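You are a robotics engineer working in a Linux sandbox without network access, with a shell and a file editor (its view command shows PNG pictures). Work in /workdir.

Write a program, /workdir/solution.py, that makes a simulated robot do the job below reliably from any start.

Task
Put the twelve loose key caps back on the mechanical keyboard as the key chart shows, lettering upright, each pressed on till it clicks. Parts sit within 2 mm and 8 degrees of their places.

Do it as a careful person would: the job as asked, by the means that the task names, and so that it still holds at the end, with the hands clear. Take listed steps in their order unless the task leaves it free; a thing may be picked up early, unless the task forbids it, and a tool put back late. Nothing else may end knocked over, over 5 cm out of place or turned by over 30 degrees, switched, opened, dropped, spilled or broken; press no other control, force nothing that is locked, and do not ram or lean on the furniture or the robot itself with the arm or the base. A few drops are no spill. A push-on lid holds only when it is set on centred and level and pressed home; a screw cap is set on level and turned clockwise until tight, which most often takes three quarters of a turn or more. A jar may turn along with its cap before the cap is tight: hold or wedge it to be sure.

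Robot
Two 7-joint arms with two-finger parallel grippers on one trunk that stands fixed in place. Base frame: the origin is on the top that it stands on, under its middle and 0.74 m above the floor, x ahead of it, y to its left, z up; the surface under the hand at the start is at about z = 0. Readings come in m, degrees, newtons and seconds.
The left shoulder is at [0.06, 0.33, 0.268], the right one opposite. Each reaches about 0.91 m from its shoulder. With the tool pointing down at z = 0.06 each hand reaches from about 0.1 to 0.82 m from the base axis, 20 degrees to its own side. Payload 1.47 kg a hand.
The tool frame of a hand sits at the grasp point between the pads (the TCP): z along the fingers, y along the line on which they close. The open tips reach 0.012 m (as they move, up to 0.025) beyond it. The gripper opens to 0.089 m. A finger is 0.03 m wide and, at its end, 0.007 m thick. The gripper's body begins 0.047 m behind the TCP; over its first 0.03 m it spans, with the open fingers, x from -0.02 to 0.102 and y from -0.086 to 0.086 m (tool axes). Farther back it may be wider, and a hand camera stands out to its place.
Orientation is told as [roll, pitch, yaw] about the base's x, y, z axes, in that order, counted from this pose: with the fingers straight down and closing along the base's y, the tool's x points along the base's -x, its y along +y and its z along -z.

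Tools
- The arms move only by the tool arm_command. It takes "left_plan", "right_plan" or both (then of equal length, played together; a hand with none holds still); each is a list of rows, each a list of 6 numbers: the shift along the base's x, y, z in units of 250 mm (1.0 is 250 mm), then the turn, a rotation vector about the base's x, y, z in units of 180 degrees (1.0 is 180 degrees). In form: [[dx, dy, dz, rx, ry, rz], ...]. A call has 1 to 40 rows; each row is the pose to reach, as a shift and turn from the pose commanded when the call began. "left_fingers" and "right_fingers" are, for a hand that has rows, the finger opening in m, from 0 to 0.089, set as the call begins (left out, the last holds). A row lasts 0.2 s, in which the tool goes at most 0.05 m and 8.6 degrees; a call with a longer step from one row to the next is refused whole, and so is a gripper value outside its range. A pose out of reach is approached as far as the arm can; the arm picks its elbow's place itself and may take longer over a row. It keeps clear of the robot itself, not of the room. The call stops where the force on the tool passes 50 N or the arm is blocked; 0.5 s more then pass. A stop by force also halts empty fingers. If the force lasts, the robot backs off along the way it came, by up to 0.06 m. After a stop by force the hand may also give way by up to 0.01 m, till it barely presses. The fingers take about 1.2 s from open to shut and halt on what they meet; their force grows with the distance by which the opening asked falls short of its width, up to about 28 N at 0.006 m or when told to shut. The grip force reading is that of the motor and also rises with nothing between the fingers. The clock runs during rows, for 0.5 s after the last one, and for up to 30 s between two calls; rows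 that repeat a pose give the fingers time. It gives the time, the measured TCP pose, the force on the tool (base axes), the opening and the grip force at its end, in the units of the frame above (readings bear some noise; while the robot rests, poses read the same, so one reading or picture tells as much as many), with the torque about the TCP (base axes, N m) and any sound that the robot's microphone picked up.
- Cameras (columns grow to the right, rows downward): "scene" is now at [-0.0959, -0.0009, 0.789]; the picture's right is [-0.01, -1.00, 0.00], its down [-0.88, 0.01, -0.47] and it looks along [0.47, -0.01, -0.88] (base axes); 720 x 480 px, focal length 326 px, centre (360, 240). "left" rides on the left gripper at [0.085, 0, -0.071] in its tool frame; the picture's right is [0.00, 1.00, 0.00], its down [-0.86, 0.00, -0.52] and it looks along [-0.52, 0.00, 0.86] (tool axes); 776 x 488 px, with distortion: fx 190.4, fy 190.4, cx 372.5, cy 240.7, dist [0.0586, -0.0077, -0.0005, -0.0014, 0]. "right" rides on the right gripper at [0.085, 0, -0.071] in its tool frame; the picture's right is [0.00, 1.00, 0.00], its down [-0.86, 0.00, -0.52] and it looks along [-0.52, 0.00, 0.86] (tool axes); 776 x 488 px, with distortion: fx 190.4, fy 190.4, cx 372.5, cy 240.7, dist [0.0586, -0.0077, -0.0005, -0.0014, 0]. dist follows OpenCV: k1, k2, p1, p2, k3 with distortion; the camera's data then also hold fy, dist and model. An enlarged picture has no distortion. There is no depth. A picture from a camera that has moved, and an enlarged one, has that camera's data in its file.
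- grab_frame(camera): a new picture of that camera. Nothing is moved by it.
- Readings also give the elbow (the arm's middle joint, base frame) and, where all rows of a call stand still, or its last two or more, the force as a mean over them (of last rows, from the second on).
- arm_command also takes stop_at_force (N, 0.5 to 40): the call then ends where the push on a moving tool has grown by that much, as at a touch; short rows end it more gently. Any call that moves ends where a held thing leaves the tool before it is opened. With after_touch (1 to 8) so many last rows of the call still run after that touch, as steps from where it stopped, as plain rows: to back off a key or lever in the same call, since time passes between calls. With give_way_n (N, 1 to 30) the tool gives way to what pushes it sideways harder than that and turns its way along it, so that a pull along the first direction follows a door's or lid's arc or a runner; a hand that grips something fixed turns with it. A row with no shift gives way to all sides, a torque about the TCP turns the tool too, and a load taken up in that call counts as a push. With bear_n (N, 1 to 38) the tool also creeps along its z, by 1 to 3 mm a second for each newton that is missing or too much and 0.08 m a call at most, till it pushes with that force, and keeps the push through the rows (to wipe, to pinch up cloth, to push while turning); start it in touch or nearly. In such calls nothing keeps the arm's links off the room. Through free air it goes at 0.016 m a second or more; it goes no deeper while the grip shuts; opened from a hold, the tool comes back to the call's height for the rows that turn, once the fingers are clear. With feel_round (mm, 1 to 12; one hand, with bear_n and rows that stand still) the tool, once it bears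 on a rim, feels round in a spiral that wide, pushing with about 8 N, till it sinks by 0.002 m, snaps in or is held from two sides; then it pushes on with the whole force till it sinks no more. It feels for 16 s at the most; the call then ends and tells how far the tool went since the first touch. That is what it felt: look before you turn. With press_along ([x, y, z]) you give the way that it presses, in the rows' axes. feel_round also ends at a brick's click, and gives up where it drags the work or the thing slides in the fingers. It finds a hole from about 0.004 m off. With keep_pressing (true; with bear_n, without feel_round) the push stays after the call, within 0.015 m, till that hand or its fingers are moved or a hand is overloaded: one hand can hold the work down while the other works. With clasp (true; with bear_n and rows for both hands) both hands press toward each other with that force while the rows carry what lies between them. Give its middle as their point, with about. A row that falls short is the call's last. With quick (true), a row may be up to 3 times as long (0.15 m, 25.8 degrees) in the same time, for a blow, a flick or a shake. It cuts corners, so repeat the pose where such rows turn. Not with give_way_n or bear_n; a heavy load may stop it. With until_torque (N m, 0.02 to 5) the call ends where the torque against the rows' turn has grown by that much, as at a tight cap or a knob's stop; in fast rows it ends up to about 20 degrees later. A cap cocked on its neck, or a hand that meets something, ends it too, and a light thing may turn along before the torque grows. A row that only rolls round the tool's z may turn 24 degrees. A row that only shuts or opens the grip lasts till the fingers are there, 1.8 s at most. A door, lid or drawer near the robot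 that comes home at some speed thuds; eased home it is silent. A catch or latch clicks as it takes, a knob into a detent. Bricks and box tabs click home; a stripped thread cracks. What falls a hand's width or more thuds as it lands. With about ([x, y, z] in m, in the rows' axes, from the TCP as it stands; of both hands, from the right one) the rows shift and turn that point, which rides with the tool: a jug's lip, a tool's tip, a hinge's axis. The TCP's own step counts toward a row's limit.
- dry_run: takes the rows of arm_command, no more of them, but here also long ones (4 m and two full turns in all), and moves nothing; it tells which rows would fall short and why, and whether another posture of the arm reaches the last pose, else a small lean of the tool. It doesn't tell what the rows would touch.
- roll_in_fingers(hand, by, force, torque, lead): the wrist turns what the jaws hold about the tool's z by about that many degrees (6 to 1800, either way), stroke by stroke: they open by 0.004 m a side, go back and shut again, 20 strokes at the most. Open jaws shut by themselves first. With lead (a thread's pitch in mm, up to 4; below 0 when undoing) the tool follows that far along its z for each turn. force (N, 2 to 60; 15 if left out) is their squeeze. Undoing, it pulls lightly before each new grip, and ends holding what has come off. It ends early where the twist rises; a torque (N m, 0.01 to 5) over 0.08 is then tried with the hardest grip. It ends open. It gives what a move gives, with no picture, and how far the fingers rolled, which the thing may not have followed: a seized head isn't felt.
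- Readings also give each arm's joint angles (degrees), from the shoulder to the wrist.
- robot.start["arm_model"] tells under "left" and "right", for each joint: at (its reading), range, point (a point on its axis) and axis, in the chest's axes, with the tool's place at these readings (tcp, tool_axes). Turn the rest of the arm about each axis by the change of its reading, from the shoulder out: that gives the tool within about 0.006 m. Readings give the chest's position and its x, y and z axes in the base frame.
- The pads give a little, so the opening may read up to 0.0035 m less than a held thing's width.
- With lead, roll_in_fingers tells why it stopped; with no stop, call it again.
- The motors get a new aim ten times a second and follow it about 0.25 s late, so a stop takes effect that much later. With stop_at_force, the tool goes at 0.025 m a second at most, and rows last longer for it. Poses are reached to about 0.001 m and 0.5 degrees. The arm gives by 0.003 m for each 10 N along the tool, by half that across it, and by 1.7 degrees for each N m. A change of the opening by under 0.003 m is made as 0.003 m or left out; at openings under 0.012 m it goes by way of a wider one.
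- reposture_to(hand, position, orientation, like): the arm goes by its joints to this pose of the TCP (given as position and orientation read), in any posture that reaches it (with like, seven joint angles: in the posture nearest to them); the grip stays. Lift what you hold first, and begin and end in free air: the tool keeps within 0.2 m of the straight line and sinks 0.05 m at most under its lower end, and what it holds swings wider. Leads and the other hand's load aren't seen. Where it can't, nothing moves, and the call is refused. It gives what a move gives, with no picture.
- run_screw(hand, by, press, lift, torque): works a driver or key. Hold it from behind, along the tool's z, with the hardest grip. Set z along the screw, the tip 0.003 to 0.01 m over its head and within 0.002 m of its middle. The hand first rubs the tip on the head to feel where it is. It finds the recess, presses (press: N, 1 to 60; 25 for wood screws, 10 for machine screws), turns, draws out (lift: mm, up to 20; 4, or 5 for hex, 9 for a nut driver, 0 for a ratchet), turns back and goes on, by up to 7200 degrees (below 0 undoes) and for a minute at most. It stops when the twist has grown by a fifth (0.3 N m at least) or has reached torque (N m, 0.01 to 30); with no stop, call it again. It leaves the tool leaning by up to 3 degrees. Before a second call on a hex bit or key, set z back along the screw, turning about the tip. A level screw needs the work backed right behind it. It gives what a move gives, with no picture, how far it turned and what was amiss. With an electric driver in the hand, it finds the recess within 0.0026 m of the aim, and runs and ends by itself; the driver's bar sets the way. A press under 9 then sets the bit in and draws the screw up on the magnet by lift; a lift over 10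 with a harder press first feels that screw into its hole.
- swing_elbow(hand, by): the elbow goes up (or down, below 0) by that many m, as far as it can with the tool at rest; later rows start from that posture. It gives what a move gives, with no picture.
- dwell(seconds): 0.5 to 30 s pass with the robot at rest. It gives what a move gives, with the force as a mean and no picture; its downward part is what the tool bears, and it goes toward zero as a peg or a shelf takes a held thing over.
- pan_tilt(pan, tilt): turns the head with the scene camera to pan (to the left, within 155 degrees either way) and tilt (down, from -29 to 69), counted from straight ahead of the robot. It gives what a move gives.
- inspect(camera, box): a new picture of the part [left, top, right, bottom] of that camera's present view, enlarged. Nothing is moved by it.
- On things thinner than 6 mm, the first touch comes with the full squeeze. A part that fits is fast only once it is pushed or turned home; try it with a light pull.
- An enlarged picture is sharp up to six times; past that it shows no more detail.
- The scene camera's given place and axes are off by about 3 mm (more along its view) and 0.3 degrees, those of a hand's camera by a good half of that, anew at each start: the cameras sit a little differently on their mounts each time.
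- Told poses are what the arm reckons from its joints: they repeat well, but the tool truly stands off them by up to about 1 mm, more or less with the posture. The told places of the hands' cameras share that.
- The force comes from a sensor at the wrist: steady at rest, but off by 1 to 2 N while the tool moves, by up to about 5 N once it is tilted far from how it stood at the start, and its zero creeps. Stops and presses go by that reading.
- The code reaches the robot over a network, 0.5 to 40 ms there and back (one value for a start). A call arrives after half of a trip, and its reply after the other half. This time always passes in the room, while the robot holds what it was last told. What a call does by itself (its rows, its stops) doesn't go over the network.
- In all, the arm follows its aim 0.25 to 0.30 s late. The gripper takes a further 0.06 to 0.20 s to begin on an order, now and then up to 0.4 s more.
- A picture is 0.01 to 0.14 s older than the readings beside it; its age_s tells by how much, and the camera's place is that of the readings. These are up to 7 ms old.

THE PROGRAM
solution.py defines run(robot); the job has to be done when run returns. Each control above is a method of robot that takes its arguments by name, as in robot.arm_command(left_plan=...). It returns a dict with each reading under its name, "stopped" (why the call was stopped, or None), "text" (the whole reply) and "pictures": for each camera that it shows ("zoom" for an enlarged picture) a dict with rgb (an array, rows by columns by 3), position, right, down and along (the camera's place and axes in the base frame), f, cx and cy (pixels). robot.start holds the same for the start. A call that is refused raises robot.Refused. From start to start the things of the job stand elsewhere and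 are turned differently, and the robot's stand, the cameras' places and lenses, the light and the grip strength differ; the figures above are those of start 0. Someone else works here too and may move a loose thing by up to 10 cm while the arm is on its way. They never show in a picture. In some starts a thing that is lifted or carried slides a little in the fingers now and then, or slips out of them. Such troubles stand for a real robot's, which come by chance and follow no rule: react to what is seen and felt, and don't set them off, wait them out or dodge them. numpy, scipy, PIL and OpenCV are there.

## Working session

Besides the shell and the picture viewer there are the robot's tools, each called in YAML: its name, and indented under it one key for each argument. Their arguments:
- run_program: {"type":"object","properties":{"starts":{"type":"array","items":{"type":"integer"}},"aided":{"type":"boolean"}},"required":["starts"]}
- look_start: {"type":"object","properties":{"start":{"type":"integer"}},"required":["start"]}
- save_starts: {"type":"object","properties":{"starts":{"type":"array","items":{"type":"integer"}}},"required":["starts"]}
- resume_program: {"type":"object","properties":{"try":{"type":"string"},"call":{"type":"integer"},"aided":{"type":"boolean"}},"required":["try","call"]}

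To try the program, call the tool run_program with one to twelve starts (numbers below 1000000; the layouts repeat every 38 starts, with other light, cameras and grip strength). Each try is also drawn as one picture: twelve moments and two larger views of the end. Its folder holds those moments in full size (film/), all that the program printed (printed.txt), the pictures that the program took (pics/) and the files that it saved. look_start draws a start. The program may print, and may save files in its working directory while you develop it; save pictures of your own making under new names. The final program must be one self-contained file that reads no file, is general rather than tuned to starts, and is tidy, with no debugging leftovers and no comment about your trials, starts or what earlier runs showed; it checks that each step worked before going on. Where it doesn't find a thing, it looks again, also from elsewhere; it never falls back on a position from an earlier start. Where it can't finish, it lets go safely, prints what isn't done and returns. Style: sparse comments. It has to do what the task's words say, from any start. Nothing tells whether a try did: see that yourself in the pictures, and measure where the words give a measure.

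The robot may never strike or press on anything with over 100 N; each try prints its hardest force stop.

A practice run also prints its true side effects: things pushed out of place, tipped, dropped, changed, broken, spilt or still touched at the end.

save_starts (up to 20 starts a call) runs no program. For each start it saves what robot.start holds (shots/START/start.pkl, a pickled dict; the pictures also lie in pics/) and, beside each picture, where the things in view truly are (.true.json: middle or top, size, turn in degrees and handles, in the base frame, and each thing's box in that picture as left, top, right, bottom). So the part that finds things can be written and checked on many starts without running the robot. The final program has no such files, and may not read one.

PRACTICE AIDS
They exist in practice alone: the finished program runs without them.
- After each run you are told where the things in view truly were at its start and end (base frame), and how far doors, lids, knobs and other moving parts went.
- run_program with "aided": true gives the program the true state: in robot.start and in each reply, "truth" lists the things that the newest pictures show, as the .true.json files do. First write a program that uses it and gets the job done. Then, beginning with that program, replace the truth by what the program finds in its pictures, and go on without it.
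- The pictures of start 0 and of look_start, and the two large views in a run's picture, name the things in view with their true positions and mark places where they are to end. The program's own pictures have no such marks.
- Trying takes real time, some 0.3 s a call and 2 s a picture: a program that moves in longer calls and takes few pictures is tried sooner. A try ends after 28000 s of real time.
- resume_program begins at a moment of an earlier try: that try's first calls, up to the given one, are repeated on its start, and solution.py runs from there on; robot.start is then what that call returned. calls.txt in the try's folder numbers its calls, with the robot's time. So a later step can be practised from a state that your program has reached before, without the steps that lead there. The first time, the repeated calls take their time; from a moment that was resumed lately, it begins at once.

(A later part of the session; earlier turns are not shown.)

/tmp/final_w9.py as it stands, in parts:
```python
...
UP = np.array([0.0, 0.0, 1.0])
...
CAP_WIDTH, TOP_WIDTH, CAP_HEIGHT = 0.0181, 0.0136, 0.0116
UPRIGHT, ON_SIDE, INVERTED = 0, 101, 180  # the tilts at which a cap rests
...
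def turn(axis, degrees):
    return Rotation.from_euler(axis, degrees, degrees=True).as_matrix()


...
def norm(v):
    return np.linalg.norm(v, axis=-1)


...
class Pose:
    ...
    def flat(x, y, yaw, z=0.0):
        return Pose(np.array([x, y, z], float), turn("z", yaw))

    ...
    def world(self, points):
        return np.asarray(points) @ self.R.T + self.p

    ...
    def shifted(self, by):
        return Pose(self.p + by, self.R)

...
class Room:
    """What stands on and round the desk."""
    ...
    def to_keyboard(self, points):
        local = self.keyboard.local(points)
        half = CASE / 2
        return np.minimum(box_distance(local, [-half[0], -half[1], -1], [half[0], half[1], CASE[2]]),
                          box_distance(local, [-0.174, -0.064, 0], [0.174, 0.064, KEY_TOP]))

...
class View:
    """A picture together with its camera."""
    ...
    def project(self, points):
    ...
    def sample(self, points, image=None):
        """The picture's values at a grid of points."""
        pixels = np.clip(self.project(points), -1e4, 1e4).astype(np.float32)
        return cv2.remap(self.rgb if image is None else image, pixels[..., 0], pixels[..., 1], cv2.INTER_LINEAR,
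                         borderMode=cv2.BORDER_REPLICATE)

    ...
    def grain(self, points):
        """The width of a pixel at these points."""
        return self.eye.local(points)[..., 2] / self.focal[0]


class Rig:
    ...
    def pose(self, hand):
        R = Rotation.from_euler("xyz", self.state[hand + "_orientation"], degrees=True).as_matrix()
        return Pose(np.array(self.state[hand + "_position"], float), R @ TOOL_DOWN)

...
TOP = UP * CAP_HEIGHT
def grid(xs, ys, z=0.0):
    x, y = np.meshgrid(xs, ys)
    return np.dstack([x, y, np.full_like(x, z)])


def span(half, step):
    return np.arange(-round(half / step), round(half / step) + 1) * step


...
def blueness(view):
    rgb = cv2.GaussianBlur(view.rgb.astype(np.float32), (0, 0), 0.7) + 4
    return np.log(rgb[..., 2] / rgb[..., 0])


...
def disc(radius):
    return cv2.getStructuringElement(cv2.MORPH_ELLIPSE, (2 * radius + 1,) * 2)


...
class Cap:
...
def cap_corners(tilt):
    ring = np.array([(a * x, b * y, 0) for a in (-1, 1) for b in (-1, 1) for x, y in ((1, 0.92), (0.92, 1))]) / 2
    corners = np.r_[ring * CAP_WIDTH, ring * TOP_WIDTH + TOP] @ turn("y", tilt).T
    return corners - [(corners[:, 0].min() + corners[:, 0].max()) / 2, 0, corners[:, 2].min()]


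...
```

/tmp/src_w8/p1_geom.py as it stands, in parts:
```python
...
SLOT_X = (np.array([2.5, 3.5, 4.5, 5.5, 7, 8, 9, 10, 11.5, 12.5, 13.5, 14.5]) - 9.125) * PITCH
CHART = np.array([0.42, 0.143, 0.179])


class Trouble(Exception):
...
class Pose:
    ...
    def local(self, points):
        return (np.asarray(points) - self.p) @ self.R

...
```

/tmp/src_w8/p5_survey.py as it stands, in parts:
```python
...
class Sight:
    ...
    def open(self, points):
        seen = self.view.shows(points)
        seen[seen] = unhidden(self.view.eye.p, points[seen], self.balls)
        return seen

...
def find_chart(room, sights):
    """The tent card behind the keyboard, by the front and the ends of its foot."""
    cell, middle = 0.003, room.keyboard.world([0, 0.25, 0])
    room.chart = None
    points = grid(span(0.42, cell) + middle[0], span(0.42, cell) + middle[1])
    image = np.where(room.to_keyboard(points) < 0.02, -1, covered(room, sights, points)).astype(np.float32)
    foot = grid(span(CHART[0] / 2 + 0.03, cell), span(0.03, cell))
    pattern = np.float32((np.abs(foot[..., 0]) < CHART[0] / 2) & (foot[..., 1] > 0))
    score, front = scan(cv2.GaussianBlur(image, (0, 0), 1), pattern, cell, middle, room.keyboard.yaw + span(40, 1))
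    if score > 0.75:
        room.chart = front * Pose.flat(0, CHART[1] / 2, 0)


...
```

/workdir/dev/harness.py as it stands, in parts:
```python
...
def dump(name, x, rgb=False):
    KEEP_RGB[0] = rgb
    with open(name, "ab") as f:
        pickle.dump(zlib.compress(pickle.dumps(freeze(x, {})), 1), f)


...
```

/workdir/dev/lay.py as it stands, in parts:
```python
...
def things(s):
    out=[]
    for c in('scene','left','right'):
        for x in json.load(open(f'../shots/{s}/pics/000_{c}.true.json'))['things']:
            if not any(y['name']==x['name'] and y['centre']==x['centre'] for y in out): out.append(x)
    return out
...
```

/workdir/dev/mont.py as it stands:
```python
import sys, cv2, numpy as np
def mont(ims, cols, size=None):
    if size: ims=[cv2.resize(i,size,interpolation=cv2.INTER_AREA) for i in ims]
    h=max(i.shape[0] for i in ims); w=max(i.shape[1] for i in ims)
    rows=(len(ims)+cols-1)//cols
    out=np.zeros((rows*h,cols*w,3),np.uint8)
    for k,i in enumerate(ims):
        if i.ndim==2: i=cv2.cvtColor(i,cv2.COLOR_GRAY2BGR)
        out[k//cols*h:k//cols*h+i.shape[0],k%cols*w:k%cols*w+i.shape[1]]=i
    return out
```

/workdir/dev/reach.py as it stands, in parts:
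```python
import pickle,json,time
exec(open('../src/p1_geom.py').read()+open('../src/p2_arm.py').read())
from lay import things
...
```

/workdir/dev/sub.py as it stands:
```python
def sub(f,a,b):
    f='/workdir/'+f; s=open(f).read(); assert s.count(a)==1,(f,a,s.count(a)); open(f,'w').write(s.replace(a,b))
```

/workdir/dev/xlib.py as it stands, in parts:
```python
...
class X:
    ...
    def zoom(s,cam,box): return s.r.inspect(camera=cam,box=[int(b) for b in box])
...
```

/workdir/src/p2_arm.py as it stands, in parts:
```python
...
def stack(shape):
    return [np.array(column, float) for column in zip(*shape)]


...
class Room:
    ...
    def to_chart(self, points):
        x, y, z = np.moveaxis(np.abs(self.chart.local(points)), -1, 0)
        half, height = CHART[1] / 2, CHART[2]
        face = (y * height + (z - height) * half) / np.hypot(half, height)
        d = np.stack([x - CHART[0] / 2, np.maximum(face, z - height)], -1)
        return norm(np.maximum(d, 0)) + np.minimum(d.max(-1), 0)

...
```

View /workdir/runs/058_start190/film.png

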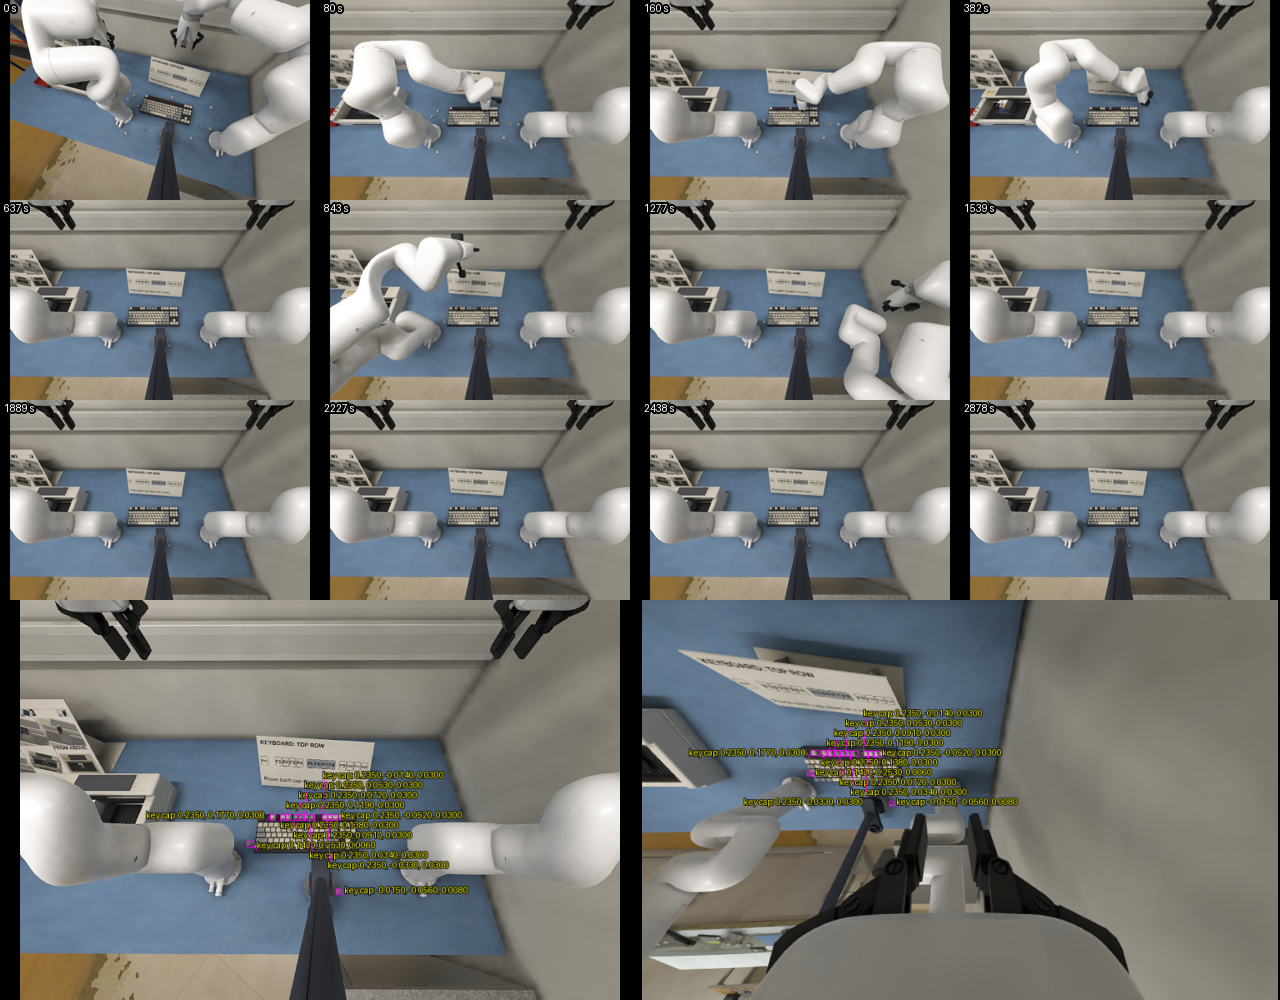

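```bash
cd /workdir && rm -rf /tmp/src_w9 && cp -r src /tmp/src_w9 && cp -r src dev/src_w9_backup && cat src/p4_legend.py | head -60; ls runs | tr '\n' ' '; df -h /workdir | tail -1; cat dev/v1.py; cat dev/x5.py 2>/dev/null || ls . dev
```

```text
# ---------------------------------------------------------------- reading the caps

# Outlines of the bold sans lettering, in hundredths of the type size.
GLYPHS = {
    "F": "57,69 7,69 7,0 21,0 21,25 56,25 56,36 21,36 21,58 57,58",
    "0": "25,70 18,68 13,65 8,58 4,43 4,26 7,13 13,4 23,-1 33,-1 43,4 49,14 52,29 52,42 49,56 45,63 40,67 35,69"
         " / 27,59 31,58 35,55 38,44 37,22 35,13 30,10 26,10 22,13 19,20 18,27 19,51 22,56",
    "1": "24,69 7,58 7,47 24,57 24,10 7,10 7,0 53,0 53,10 37,10 37,69",
    "2": "13,67 6,60 4,50 17,49 21,57 27,59 32,58 35,54 35,48 30,40 15,26 6,16 3,10 3,0 51,0 51,11 19,11 24,18"
         " 43,35 47,40 50,49 48,60 42,67 32,70 21,70",
    "3": "19,69 12,66 7,61 4,51 17,50 21,57 26,59 31,58 35,55 36,50 35,44 30,41 20,40 20,30 35,27 38,22 37,15"
         " 34,12 28,10 21,12 16,20 2,19 7,7 15,1 25,-1 38,0 48,6 52,15 52,22 49,28 45,32 38,35 44,38 48,43 50,48"
         " 49,58 46,64 38,69 28,70",
    "4": "31,69 2,25 2,14 33,14 33,0 46,0 46,14 55,14 55,24 46,24 46,69 / 33,55 33,24 13,24",
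    "5": "7,69 4,31 17,31 24,35 30,35 36,31 38,22 35,14 29,10 22,11 18,14 16,19 3,18 5,10 10,4 18,0 29,-1 39,1"
         " 46,6 51,13 53,24 51,33 45,41 38,45 26,46 18,42 19,58 48,58 48,69",
    "6": "24,70 15,66 7,56 4,44 4,25 7,12 13,4 20,0 33,-1 43,3 49,9 52,19 51,32 45,41 36,45 25,44 17,39 18,48"
         " 21,55 27,59 33,58 37,52 50,54 46,63 40,68 34,70"
         " / 26,34 34,32 38,25 38,19 36,14 33,11 29,10 22,13 18,21 19,29 22,33",
    "7": "4,69 4,58 38,58 22,32 15,11 14,0 28,0 32,22 40,39 51,58 51,69",
    "8": "20,69 10,64 5,56 5,49 10,39 15,36 9,32 5,27 3,21 3,13 7,6 15,1 23,-1 38,0 46,5 51,13 52,21 51,26 48,31"
         " 40,36 48,43 50,48 50,55 47,63 39,68 31,70 / 24,30 32,30 37,26 37,15 32,9 24,9 18,13 17,23 19,28"
         " / 26,60 32,59 36,54 36,45 34,42 29,40 22,42 19,47 20,56 22,59",
    "9": "30,70 19,69 11,65 7,60 4,50 4,42 6,35 9,30 13,26 19,24 27,24 38,29 36,17 30,10 23,10 17,17 5,15 6,10"
         " 11,4 15,1 22,-1 35,0 42,5 49,14 52,28 51,46 47,59 40,67"
         " / 26,59 31,58 34,56 37,47 36,38 28,34 22,36 19,39 18,45 19,54 23,58",
}
INK_CELL, INK_SIZE = 0.00005, 401
TOP = UP * CAP_HEIGHT


def grid(xs, ys, z=0.0):
    x, y = np.meshgrid(xs, ys)
    return np.dstack([x, y, np.full_like(x, z)])


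def span(half, step):
    return np.arange(-round(half / step), round(half / step) + 1) * step


def standardise(values):
    values = values - values.mean(-1, keepdims=True)
    return values / (norm(values)[..., None] + 1e-6)


@functools.cache
def ink_map(number, blur):
    outlines, advance = [], 0
    for letter in f"F{number}":
        for outline in GLYPHS[letter].split("/"):
            outlines.append(np.array([point.split(",") for point in outline.split()], float) + [advance, 0])
        advance += 61.1 if letter == "F" else 55.6
    heights = np.concatenate(outlines)[:, 1]
    scale = min(0.00687 / np.ptp(heights), 0.0119 / advance)
    middle = [advance / 2, (heights.max() + heights.min()) / 2]
    fine = [(((outline - middle) * scale + [0, 0.00067]) / INK_CELL + INK_SIZE / 2) * 4 - 0.5 for outline in outlines]
    image = cv2.fillPoly(np.zeros((INK_SIZE * 4,) * 2, np.float32), [np.rint(x).astype(np.int32) for x in fine], 1)
    image = cv2.resize(image, (INK_SIZE,) * 2, interpolation=cv2.INTER_AREA)
003_start8 004_start0 005_start0 006_start0 007_start0 008_start0 009_start26 010_start13 011_start37 012_start37 013_start0 013_start21 013_start3 014_start11 014_start12 014_start17 014_start22 014_start26 014_start27 014_start30 014_start33 014_start34 014_start35 014_start5 014_start8 015_start37 016_start37 017_start37 018_start17 018_start29 018_start33 018_start37 019_start33 019_start34 019_start5 019_start8 020_start5 021_start5 022_start5 023_start5 024_start34 024_start5 024_start8 025_start33 026_start33 027_start16 028_start30 028_start34 028_start5 028_start8 029_start5 030_start5 031_start5 032_start5 033_start5 034_start0 034_start12 034_start25 034_start27 034_start32 034_start35 034_start5 035_start0 035_start17 036_start29 036_start37 037_start29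 037_start33 038_start29 038_start33 039_start2 040_start39 040_start42 040_start44 040_start45 040_start47 040_start48 040_start52 040_start53 041_start56 041_start57 041_start58 041_start61 041_start62 041_start66 041_start69 041_start74 042_start43 042_start46 042_start50 042_start63 042_start65 042_start68 042_start70 042_start72 042_start73 043_start72 044_start72 045_start72 046_start72 047_start0 048_start111 048_start68 048_start72 048_start76 048_start81 048_start84 049_start102 049_start105 049_start109 049_start113 049_start78 049_start79 049_start87 049_start89 049_start92 049_start93 049_start97 049_start98 050_start101 050_start103 050_start106 050_start108 050_start110 050_start119 050_start122 050_start147 050_start149 050_start88 051_start110 051_start43 051_start70 051_start88 052_start119 052_start43 052_start76 052_start81 053_start152 053_start153 053_start154 053_start155 053_start156 053_start157 053_start158 053_start159 053_start160 053_start161 053_start162 053_start163 054_start164 054_start165 054_start166 054_start167 054_start168 054_start169 054_start170 054_start171 054_start172 054_start173 054_start174 054_start175 055_start168 056_start168 057_start176 057_start177 057_start178 057_start179 057_start180 057_start181 057_start182 057_start183 057_start184 057_start185 057_start186 057_start187 058_start188 058_start189 058_start190 058_start191 058_start192 058_start195 058_start197 058_start198 058_start199 058_start200 058_start202 058_start206 059_start202 /dev/vda        252G   14G   68G  17% /
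# offline: plan the picks of all caps near the robot's body in all layouts
exec(open('/workdir/dev/load.py').read())
os.chdir('/workdir/dev'); from lay import things
class Fake:
    def __init__(s,st): s.start=st
def make(s):
    job=Job(Fake(pickle.load(open(f'/workdir/shots/{s}/start.pkl','rb')))); T=things(s); room=job.room
    ch=[t for t in T if t['name']=='key chart']; kb=[t for t in T if t['name']=='mechanical keyboard']
    if kb: room.keyboard=Pose.flat(*kb[0]['centre'][:2],-90)
    else: room.keyboard=Pose.flat(*json.load(open('/workdir/dev/kb.json')).get(str(s),(.28,-.4)),-90)
    if ch: room.chart=Pose.flat(*ch[0]['centre'][:2],ch[0]['yaw'])
    k=room.keyboard.p; room.desk=np.array([[k[0]-.365,k[1]-.58],[k[0]+.45,1.14]])
    room.clutter=np.maximum(box_distance(room.cells(),[k[0]-.12,k[1]+.52,-1],[k[0]+.4,k[1]+1,1]),0)
    job.parked=set(HANDS)
    for h in HANDS: job.rig.state[h+'_joint angles']=list(PARK*job.rig.arms[h].sign); job.rig.state[h+'_width']=.03
    job.caps=[Cap(Pose.flat(*t["centre"][:2],t["yaw"]),None,1,0,99) for t in T if t['name']=='key cap']
    return job
if __name__=='__main__':
  for s in map(int,sys.argv[1:]):
    job=make(s)
    for cap in job.caps:
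        p=cap.pose.p[:2]; d=min(norm(p-[.06,.33]),norm(p-[.06,-.33]),norm(p)+.01)
        if d>.112: continue
        cap.number=6; cap.tries=0; t=time.time()
        try: _,g,v=job.choose() or (_ for _ in ()).throw(Trouble("none"))
        except Trouble as e: print(s,p,e); cap.number=None; cap.tries=99; continue
        cap.number=None; cap.tries=99; t1=time.time()
        sp=job.space(v.hand,g.opening,planned=False); r=sp.route(job.rig.joints(v.hand),v.q)
        print(s,p,round(d*1000),v.hand[0],(g.side,g.lean,g.skew,g.offset,g.opening),v.q.round().astype(int),round(v.cost),'route',r and len(r),'t %.1f %.1f'%(t1-t,time.time()-t1),flush=True)
def experiment(job):
    rig = job.rig
    rng = np.random.default_rng(int(abs(rig.joints("left")).sum() * 10 + rig.plain["scene"].rgb.sum()) % 100000)
    dropped, carry = {}, Job.carry
    MODES = globals().get("DROP_MODES", ["slot", "slot", "slot", "behind"])

    def dropping(self):
        hold = self.held
        if not hold.square or dropped.get(hold.number, 0) >= 1 or rng.random() < 0.25:
            return carry(self)
        hand, kb, mode = hold.hand, self.room.keyboard, MODES[rng.integers(len(MODES))]
        seats = self.seats(hand, hold.number, [hold.pose.inverse()])
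        if not seats:
            return carry(self)
        dropped[hold.number] = dropped.get(hold.number, 0) + 1
        if mode == "desk":
            self.check(rig.shift(hand, UP * rng.uniform(0, 0.06)))
            by = np.r_[rng.normal(0, 0.01, 2), 0.03]
        else:
            self.approach(self.nearest(seats))
            if mode == "keys":
                self.check(rig.shift(hand, kb.R @ [rng.uniform(-0.03, 0.03), -rng.uniform(0.02, 0.09), rng.uniform(0, 0.04)]))
            if mode == "behind":
                self.check(rig.shift(hand, kb.R @ [rng.uniform(-0.01, 0.01), rng.uniform(0.012, 0.03), 0.01]))
            if mode == "low":
                self.look_at_row(hand, hold.number)
                home = slot_pose(self.room.keyboard, hold.number) * hold.pose.inverse()
                self.check(rig.move(hand, home.shifted(UP * rng.uniform(0.007, 0.02)), step=0.01))
            by = np.r_[rng.normal(0, 0.012, 2), 0.01] * (mode != "low")
        note("INJECT", mode, hold.number, kb.local(rig.pose(hand).p))
        aim = rig.aim[hand]
        rig.move(hand, Pose(aim.p + by, Rotation.from_rotvec(rng.normal(0, 5, 3) * (mode != "low"), degrees=True).as_matrix() @ aim.R), step=0.008, rest=2, fingers=0.03)
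        rig.shift(hand, UP * 0.03, fingers=0.0, rest=4)
        self.check(None)

    Job.carry = dropping
    job.run()
```

```bash
cd /workdir && python3 - <<'E'
exec(open('dev/sub.py').read())
sub('src/p1_geom.py','''CHART = np.array([0.42, 0.143, 0.179])
''','''CHART = np.array([0.42, 0.143, 0.179])
CHART_LEAN = 0.035  # how far its top edge stands behind the middle of its foot
''')
sub('src/p2_arm.py','''        x, y, z = np.moveaxis(np.abs(self.chart.local(points)), -1, 0)
        half, height = CHART[1] / 2, CHART[2]
        face = (y * height + (z - height) * half) / np.hypot(half, height)
        d = np.stack([x - CHART[0] / 2, np.maximum(face, z - height)], -1)
''','''        x, y, z = np.moveaxis(self.chart.local(points), -1, 0)
        half, height = CHART[1] / 2, CHART[2]
        front, back = ((out * height + (z - height) * run) / np.hypot(run, height)
                       for out, run in ((-y, half), (y - CHART_LEAN, half - CHART_LEAN)))
        d = np.stack([np.abs(x) - CHART[0] / 2, np.max([front, back, z - height], 0)], -1)
''')
sub('src/p5_survey.py','"""The tent card behind the keyboard, by the front and the ends of its foot."""','"""The chart behind the keyboard, by the front and the ends of its foot."""')
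E
git -C /workdir status 2>/dev/null | head -1; sed -n 60,142p src/p4_legend.py; ls dev; grep -l "outline" runs/*/notes.txt | wc -l; grep -h "outline" runs/04[7-9]*/notes.txt runs/05*/notes.txt | head -70
```

```text
    image = cv2.resize(image, (INK_SIZE,) * 2, interpolation=cv2.INTER_AREA)
    return cv2.GaussianBlur(image, (0, 0), blur / INK_CELL)


def ink_at(number, blur, points):
    cells = np.moveaxis(points[..., 1::-1], -1, 0) / INK_CELL + INK_SIZE // 2
    return ndimage.map_coordinates(ink_map(number, round(blur, 4)), cells, order=1)


@functools.cache
def legend_bank():
    """Every legend at every turn, on a disc of half-millimetre cells."""
    points = grid(span(0.0065, 0.0005), span(0.0065, 0.0005))
    inside, yaws = norm(points) < 0.0066, np.arange(0, 360, 10)
    bank = [[ink_at(number, 0.0004, points[inside] @ turn("z", yaw)) for yaw in yaws] for number in NUMBERS]
    return inside, yaws, standardise(np.array(bank, np.float32))


@dataclass
class Reading:
    number: int
    pose: Pose
    score: float
    lead: float = 0.0


def align(view, pose, points, shades, slack):
    """Moves a pattern, within its slack (mm and degrees, own axes), till it lies on the picture's."""
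    points = points.reshape(-1, 3)
    free = np.diag(np.array(slack, float))[np.nonzero(slack)]
    u, v = standardise(points[:, :2].T)
    shadows = np.linalg.qr(np.transpose([u ** i * v ** j for i in range(3) for j in range(4) if i + j < 4]))[0]

    def level(values):
        return standardise(values - shadows @ (values @ shadows))

    shades = level(shades.ravel())

    def moved(x):
        by = x @ free
        return pose * Pose(by[:3] / 1000, Rotation.from_rotvec(by[3:], degrees=True).as_matrix())

    def misfit(x):
        return np.r_[level(np.sqrt(view.shade(moved(x).world(points)))) - shades, 0.01 * x]

    def slope(x):
        return np.array([(misfit(x + d) - misfit(x - d)) / 0.04 for d in 0.02 * np.eye(len(x))]).T

    fit = least_squares(misfit, np.zeros(len(free)), slope, method="lm", xtol=1e-3, ftol=1e-3, max_nfev=30)
    return moved(fit.x), 1 - (fit.fun[:len(shades)] ** 2).sum() / 2


def fit_legend(view, pose, number):
    grain = view.grain(pose.world(TOP))
    step = max(0.00015, 0.6 * grain)
    points = grid(span(0.0062, step), span(0.005, step) + 0.0006)
    shades = -ink_at(number, max(0.0001, 0.8 * grain), points)
    top, score = align(view, pose.shifted(pose.R @ TOP), points, shades, (3, 3, 0, 0, 0, 10))
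    return Reading(number, top.shifted(-top.R @ TOP), score)


def read_cap(view, guess, reach=0.005):
    """The legend that shows best in the plane of the guessed cap's top, within reach of its middle."""
    inside, yaws, bank = legend_bank()
    steps = span(reach + 0.0065, 0.0005)
    fine = (steps[:, None] + span(0.00017, 0.00017)).ravel()
    patch = cv2.resize(view.sample(guess.world(grid(fine, fine, CAP_HEIGHT)), view.gray), (len(steps),) * 2,
                       interpolation=cv2.INTER_AREA)
    ink = 1 - patch / (cv2.morphologyEx(patch, cv2.MORPH_CLOSE, disc(3)) + 3)
    windows = np.lib.stride_tricks.sliding_window_view(ink, inside.shape)[:, :, inside]
    scores = np.tensordot(bank, standardise(windows), (2, 2)) * np.minimum(windows.std(-1) / 0.06, 1)
    best = scores.reshape(len(NUMBERS), -1).max(1)
    readings = []
    for n in np.argsort(-best)[:4]:
        if best[n] > max(0.5, best.max() - 0.12):
            k, row, column = np.unravel_index(scores[n].argmax(), scores[n].shape)
            x, y = steps[np.array([column, row]) + len(inside) // 2]
            readings.append(fit_legend(view, guess * Pose.flat(x, y, yaws[k]), NUMBERS[n]))
    readings.sort(key=lambda reading: -reading.score)
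    if not readings or readings[0].score < 0.72:
        return None
    readings[0].lead = readings[0].score - readings[1].score if len(readings) > 1 else 0.1
    return readings[0]
a.png
at.py
b1.py
b2.py
b3.py
b4.py
b5.py
body0.py
bound.pkl
bound2.pkl
build.py
c1.py
e1.py
e2.py
e3.py
e4.py
e5.py
e6.py
e7.py
f1.py
f2.py
f3.py
g1.py
g2.py
g3.py
g4.py
h1.py
harness.py
ink.pkl
k0.py
kb.json
kin0.py
lay.png
lay.py
lint.py
load.py
m0.png
m1.png
m2.png
m3.png
mk.py
mont.py
n1.py
o1.py
ov.py
ov2.py
pf.py
pf2.py
pf3.py
r1.py
r2.py
r3.py
r4.py
r5.py
r6.py
r7.py
r8.py
r9.py
reach.py
rt1.py
rt2.py
s1.py
seq.py
show.py
src_w9_backup
sub.py
sum.py
tr.py
tri.py
truthlib.py
v1.py
v2.py
v3.py
v4.py
w1.py
w2.py
w3.py
x1.py
x2.py
x3.py
x4.py
x5.py
x6.py
x7.py
x8.py
xlib.py
36
  outline 180 0.15 [-27.7  21.6   0. ] -13
  outline 180 0.84 [0.  2.5 0. ] 15
  outline 180 0.85 [0. 0. 0.] 15
  outline 101 0.81 [ 1.5 -1.   0. ] 0
  outline 101 0.88 [-0.7  0.6  0. ] 0
  outline 180 0.74 [ 1.3 -2.1  0. ] -30
  outline 180 0.92 [0. 0. 0.] -30
  outline 101 0.7 [0.3 7.3 0. ] 90
  outline 101 0.86 [ 0.  -0.7  0. ] 90
  outline 0 0.15 [-29.3  -8.8  -0. ] -62
  outline 0 0.92 [ 0.  10.3  0. ] -172
  outline 0 0.65 [-2.8  9.9 -0. ] 7
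  outline 0 0.49 [-2.2 12.7  0. ] 96
  outline 101 0.06 [ 2.  29.2  0. ] 50
  outline 180 0.7 [3.6 1.3 0. ] 0
  outline 180 0.78 [-0.   0.3  0. ] 0
  outline 101 0.74 [6.9 1.  0. ] 0
  outline 101 0.8 [-0.9 -0.6  0. ] 0
  outline 101 0.09 [-29.7  14.7   0. ] -156
  outline 0 0.07 [-27.5  -7.3   0. ] -112
  outline 180 0.53 [-0.  -1.5  0. ] 5
  outline 180 0.58 [0. 0. 0.] 5
  outline 180 0.88 [0.6 0.4 0. ] 90
  outline 180 0.85 [0. 0. 0.] 90
  outline 180 0.37 [ 3.1 -0.1 -0. ] 10
  outline 101 0.35 [-11.4 -27.5   0. ] -90
  outline 101 0.85 [-0.   1.1  0. ] 90
  outline 101 0.86 [ 0.3 -0.7  0. ] 90
  outline 0 0.89 [-5.5  8.8  0. ] 29
  outline 0 0.65 [ 7.4 12.7  0. ] -78
  outline 101 0.1 [-29.   15.2   0. ] -152
  outline 101 0.07 [-2.2 26.2 -0. ] -32
  outline 101 0.14 [-16.2 -29.5   0. ] 75
  outline 0 0.64 [12.5 -0.3 -0. ] -76
  outline 180 0.12 [-25.9 -24.1   0. ] 17
  outline 0 0.05 [-16.8 -19.2   0. ] 76
  outline 0 0.07 [-21.  -27.5   0. ] -167
  outline 101 0.13 [-30.5  -9.1   0. ] 146
  outline 0 0.93 [-0.9  9.8  0. ] -172
  outline 0 0.47 [-1.8 11.8  0. ] 7
```

```bash
cd /workdir && cat > dev/m1.py <<'E'
# zoom pictures with a guess from the picture's middle: old and new outline scores
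exec(open('/workdir/dev/load.py').read())
os.chdir('/workdir/dev'); from lay import things
os.chdir('/workdir')
def room_of(s):
    T=things(s%38); room=Room()
    ch=[t for t in T if t['name']=='key chart']; kb=[t for t in T if t['name']=='mechanical keyboard']
    if kb: room.keyboard=Pose.flat(*kb[0]['centre'][:2],-90)
    if ch: room.chart=Pose.flat(*ch[0]['centre'][:2],ch[0]['yaw'])
    return room
def load(f):
    d=json.load(open(f[:-3]+'json')); d['rgb']=cv2.imread(f)[...,::-1]; return View(d)
def guess_of(v):
    ray=v.eye.R@np.r_[((v.size-1)/2-v.centre)/v.focal,1]
    if ray[2]>-0.05: return None
    p=v.eye.p+ray*(CAP_HEIGHT-v.eye.p[2])/ray[2]
    return Cap(Pose.flat(*p[:2],0))
def tile(v,m,text,size=150):
    mid=m.pose.world(TOP/2); c=v.project(mid); r=max(0.022/v.grain(mid),8)
    M=np.array([[size/2/r,0,size/2-c[0]*size/2/r],[0,size/2/r,size/2-c[1]*size/2/r]])
    im=cv2.warpAffine(v.rgb[...,::-1],M,(size,size))
    pts=v.project(m.pose.world(cap_corners(m.tilt)))@M[:,:2].T+M[:,2]
    cv2.polylines(im,[cv2.convexHull(np.int32(pts*16))],True,(0,0,255),1,cv2.LINE_AA,4)
    for i,t in enumerate(text): cv2.putText(im,t,(2,11+i*133),0,.4,(0,255,255),1)
    return im
if __name__=='__main__':
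    out=[]
    for run in sys.argv[2:]:
        for f in sorted(glob.glob(f'runs/{run}/pics/*zoom.png')):
            v=load(f); g=guess_of(v)
            if g is None or v.focal[0]<900: continue
            room=room_of(int(run.split('start')[1]))
            if room.keyboard is not None and room.to_keyboard(g.pose.p)<0: continue
            if norm(v.eye.p-g.pose.p)<0.128: continue
            out.append(f)
    pickle.dump(out,open(sys.argv[1],'wb')); print(len(out))
E
python3 dev/m1.py /tmp/set1.pkl 058_start190 058_start202; python3 -c "
import json;print(open('/workdir/runs/058_start202/pics/548_zoom.json').read())"
```

```text
{"position": [0.0748, 0.111, 0.0756], "right": [-0.9964, -0.0849, 0.0031], "down": [-0.0331, 0.4207, 0.9066], "along": [-0.0783, 0.9033, -0.422], "f": 1134.9, "cx": 390.2, "cy": 235.7, "age_s": 0.02}Traceback (most recent call last):
  File "/workdir/dev/m1.py", line 32, in <module>
    room=room_of(int(run.split('start')[1]))
  File "/workdir/dev/m1.py", line 6, in room_of
    T=things(s%38); room=Room()
  File "/workdir/dev/lay.py", line 6, in things
    for x in json.load(open(f'../shots/{s}/pics/000_{c}.true.json'))['things']:
                       ~~~~^^^^^^^^^^^^^^^^^^^^^^^^^^^^^^^^^^^^^^^^
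FileNotFoundError: [Errno 2] No such file or directory: '../shots/0/pics/000_scene.true.json'
```

```bash
cd /workdir && cat > dev/m2.py <<'E'
exec(open('/workdir/dev/m1.py').read().split("if __name__")[0])
old_match=match_outline
def edge_maps(view, points, soft):
    blue = view.sample(points, blueness(view))
    thing = np.clip((np.float32(np.percentile(blue, 75)) - blue - 0.1) / 0.2, 0, 1)
    shade = np.log(view.sample(points, view.gray) + 8)
    rims, steps = (np.dstack(np.gradient(cv2.GaussianBlur(image, (0, 0), soft))[::-1]) * soft * 2.5 for image in (thing, shade))
    normals = np.float32([turn("z", by)[:2, 0] for by in range(0, 360, 10)])
    strongest = np.maximum(cv2.dilate(norm(steps), disc(int(2 * soft))), FLOOR)
    colour = -np.moveaxis(rims @ normals.T, -1, 0)
    along = np.moveaxis(np.abs(steps @ normals.T) - np.abs(steps @ normals[:, ::-1].T * 0 + steps @ (normals[:, ::-1] * np.float32([1, -1])).T), -1, 0) / strongest
    inner = cv2.erode(thing, disc(int(soft)))
    return colour, np.maximum(along, 0) * inner
FLOOR=0.12
def new_match(view, guess, reach, W=0.8):
    cell, half, eye = 0.0003, 55, view.eye.p
    middle = guess.pose.world(TOP / 2)
    screen = Pose(middle, Rotation.align_vectors([middle - eye], [UP])[0].as_matrix())
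    steps = span(reach + half * cell, cell)
    soft = max(0.0006, 1.2 * view.grain(middle)) / cell
    colour, gray = edge_maps(view, screen.world(grid(steps, steps)), soft)
    both = np.minimum(colour + W * gray, np.maximum(colour, W))
    size = len(steps) - 2 * half
    win = np.lib.stride_tricks.sliding_window_view(both, (size, size), (1, 2))
    matches = []
    for tilt, turns in ((UPRIGHT, span(45, 5)), (INVERTED, span(45, 5)), (ON_SIDE, span(180, 5))):
        for by in turns:
            pose = guess.pose * Pose.flat(0, 0, by)
            corners = screen.local(pose.world(cap_corners(tilt)))
            cells = corners[:, :2] / (1 + corners[:, 2:] / norm(middle - eye)) / cell + half
            hull = cv2.convexHull(np.float32(cells))[:, 0]
            sides = np.roll(hull, -1, 0) - hull
            ends = np.cumsum(norm(sides)); at = (np.arange(48) + 0.5) / 48 * ends[-1]
            i = np.searchsorted(ends, at)
            x, y = np.rint(hull[i] + sides[i] * (1 - (ends[i] - at) / norm(sides[i]))[:, None]).astype(int).clip(0,2*half).T
            k = np.rint(np.degrees(np.arctan2(-sides[i, 0], sides[i, 1])) / 10).astype(int) % 36
            _, score, _, at = cv2.minMaxLoc(win[k, y, x].mean(0))
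            ray = screen.world([*steps[np.array(at) + half], 0]) - eye
            shift = eye + ray * (middle[2] - eye[2]) / ray[2] - middle
            expected = tilt == guess.tilt and abs(by) < 8
            m=Cap(pose.shifted(shift), None, score + 0.04 * expected, tilt); m.colour=colour[k,y+at[1],x+at[0]].mean()
            matches.append(m)
    return max(matches, key=lambda match: match.score)
if __name__=='__main__':
    res=[]
    for f in pickle.load(open(sys.argv[1],'rb')):
        v=load(f); g=guess_of(v); reach=0.022 if norm(v.eye.p-g.pose.p)<0.2 else 0.008
        t=time.time(); o=old_match(v,g,reach); t1=time.time(); n=new_match(v,g,reach); t2=time.time()
        name=f.split('start')[1].split('/')[0]+':'+os.path.basename(f).split('_')[0]
        res.append((f,o.score,n.score,n.colour,n.pose.p,n.tilt,tile(v,n,[name,f'{o.score:.2f} {n.score:.2f} {n.colour:.2f} t{n.tilt}']),t1-t,t2-t1))
    pickle.dump(res,open(sys.argv[2],'wb'))
    print(np.mean([r[-2:] for r in res],0))
E
time python3 dev/m2.py /tmp/set1.pkl /tmp/res1.pkl
```

```text
Traceback (most recent call last):
  File "/workdir/dev/m2.py", line 46, in <module>
    for f in pickle.load(open(sys.argv[1],'rb')):
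                         ~~~~^^^^^^^^^^^^^^^^^^
FileNotFoundError: [Errno 2] No such file or directory: '/tmp/set1.pkl'

real	0m0.423s
user	0m0.572s
sys	0m0.052s
```

```bash
cd /workdir && sed -i "s#f'../shots#f'/workdir/shots#" dev/lay.py && python3 dev/m1.py /tmp/set1.pkl 058_start190 058_start202 && time python3 dev/m2.py /tmp/set1.pkl /tmp/res1.pkl && cat > dev/m3.py <<'E'
import pickle,sys,cv2,numpy as np
res=pickle.load(open(sys.argv[1],'rb')); key=int(sys.argv[2]); lo=int(sys.argv[3]); n=int(sys.argv[4])
res.sort(key=lambda r:-r[key]); t=[r[6] for r in res[lo:lo+n]]
while len(t)%12: t.append(t[0]*0)
cv2.imwrite('/tmp/a.png',np.vstack([np.hstack(t[i:i+12]) for i in range(0,len(t),12)])); print(len(res))
E
python3 dev/m3.py /tmp/res1.pkl 2 60 96
```

```text
818
[0.1406 0.1148]
818
real	3m42.393s
user	3m35.368s
sys	0m6.042s
```

View /tmp/a.png

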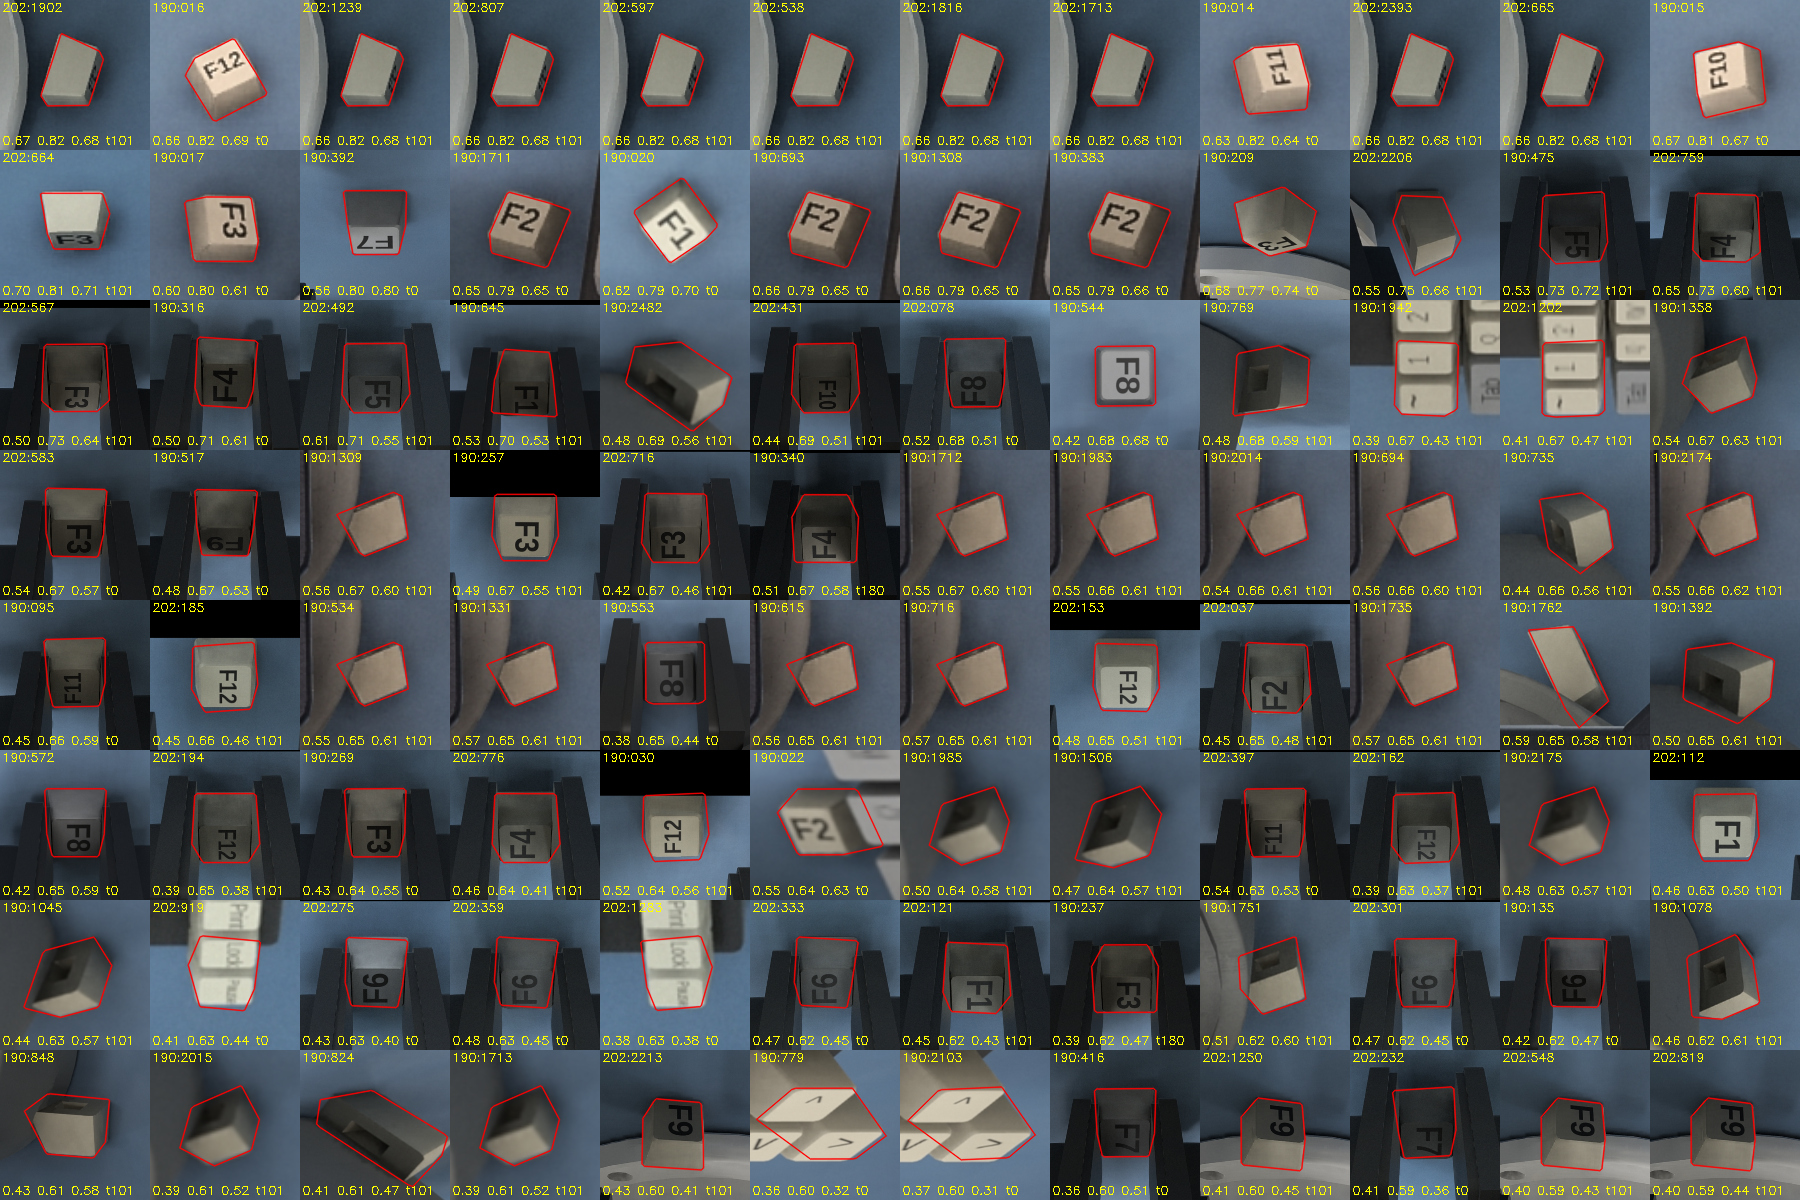

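```bash
cd /workdir && python3 dev/m3.py /tmp/res1.pkl 2 156 108
```

```text
818
```

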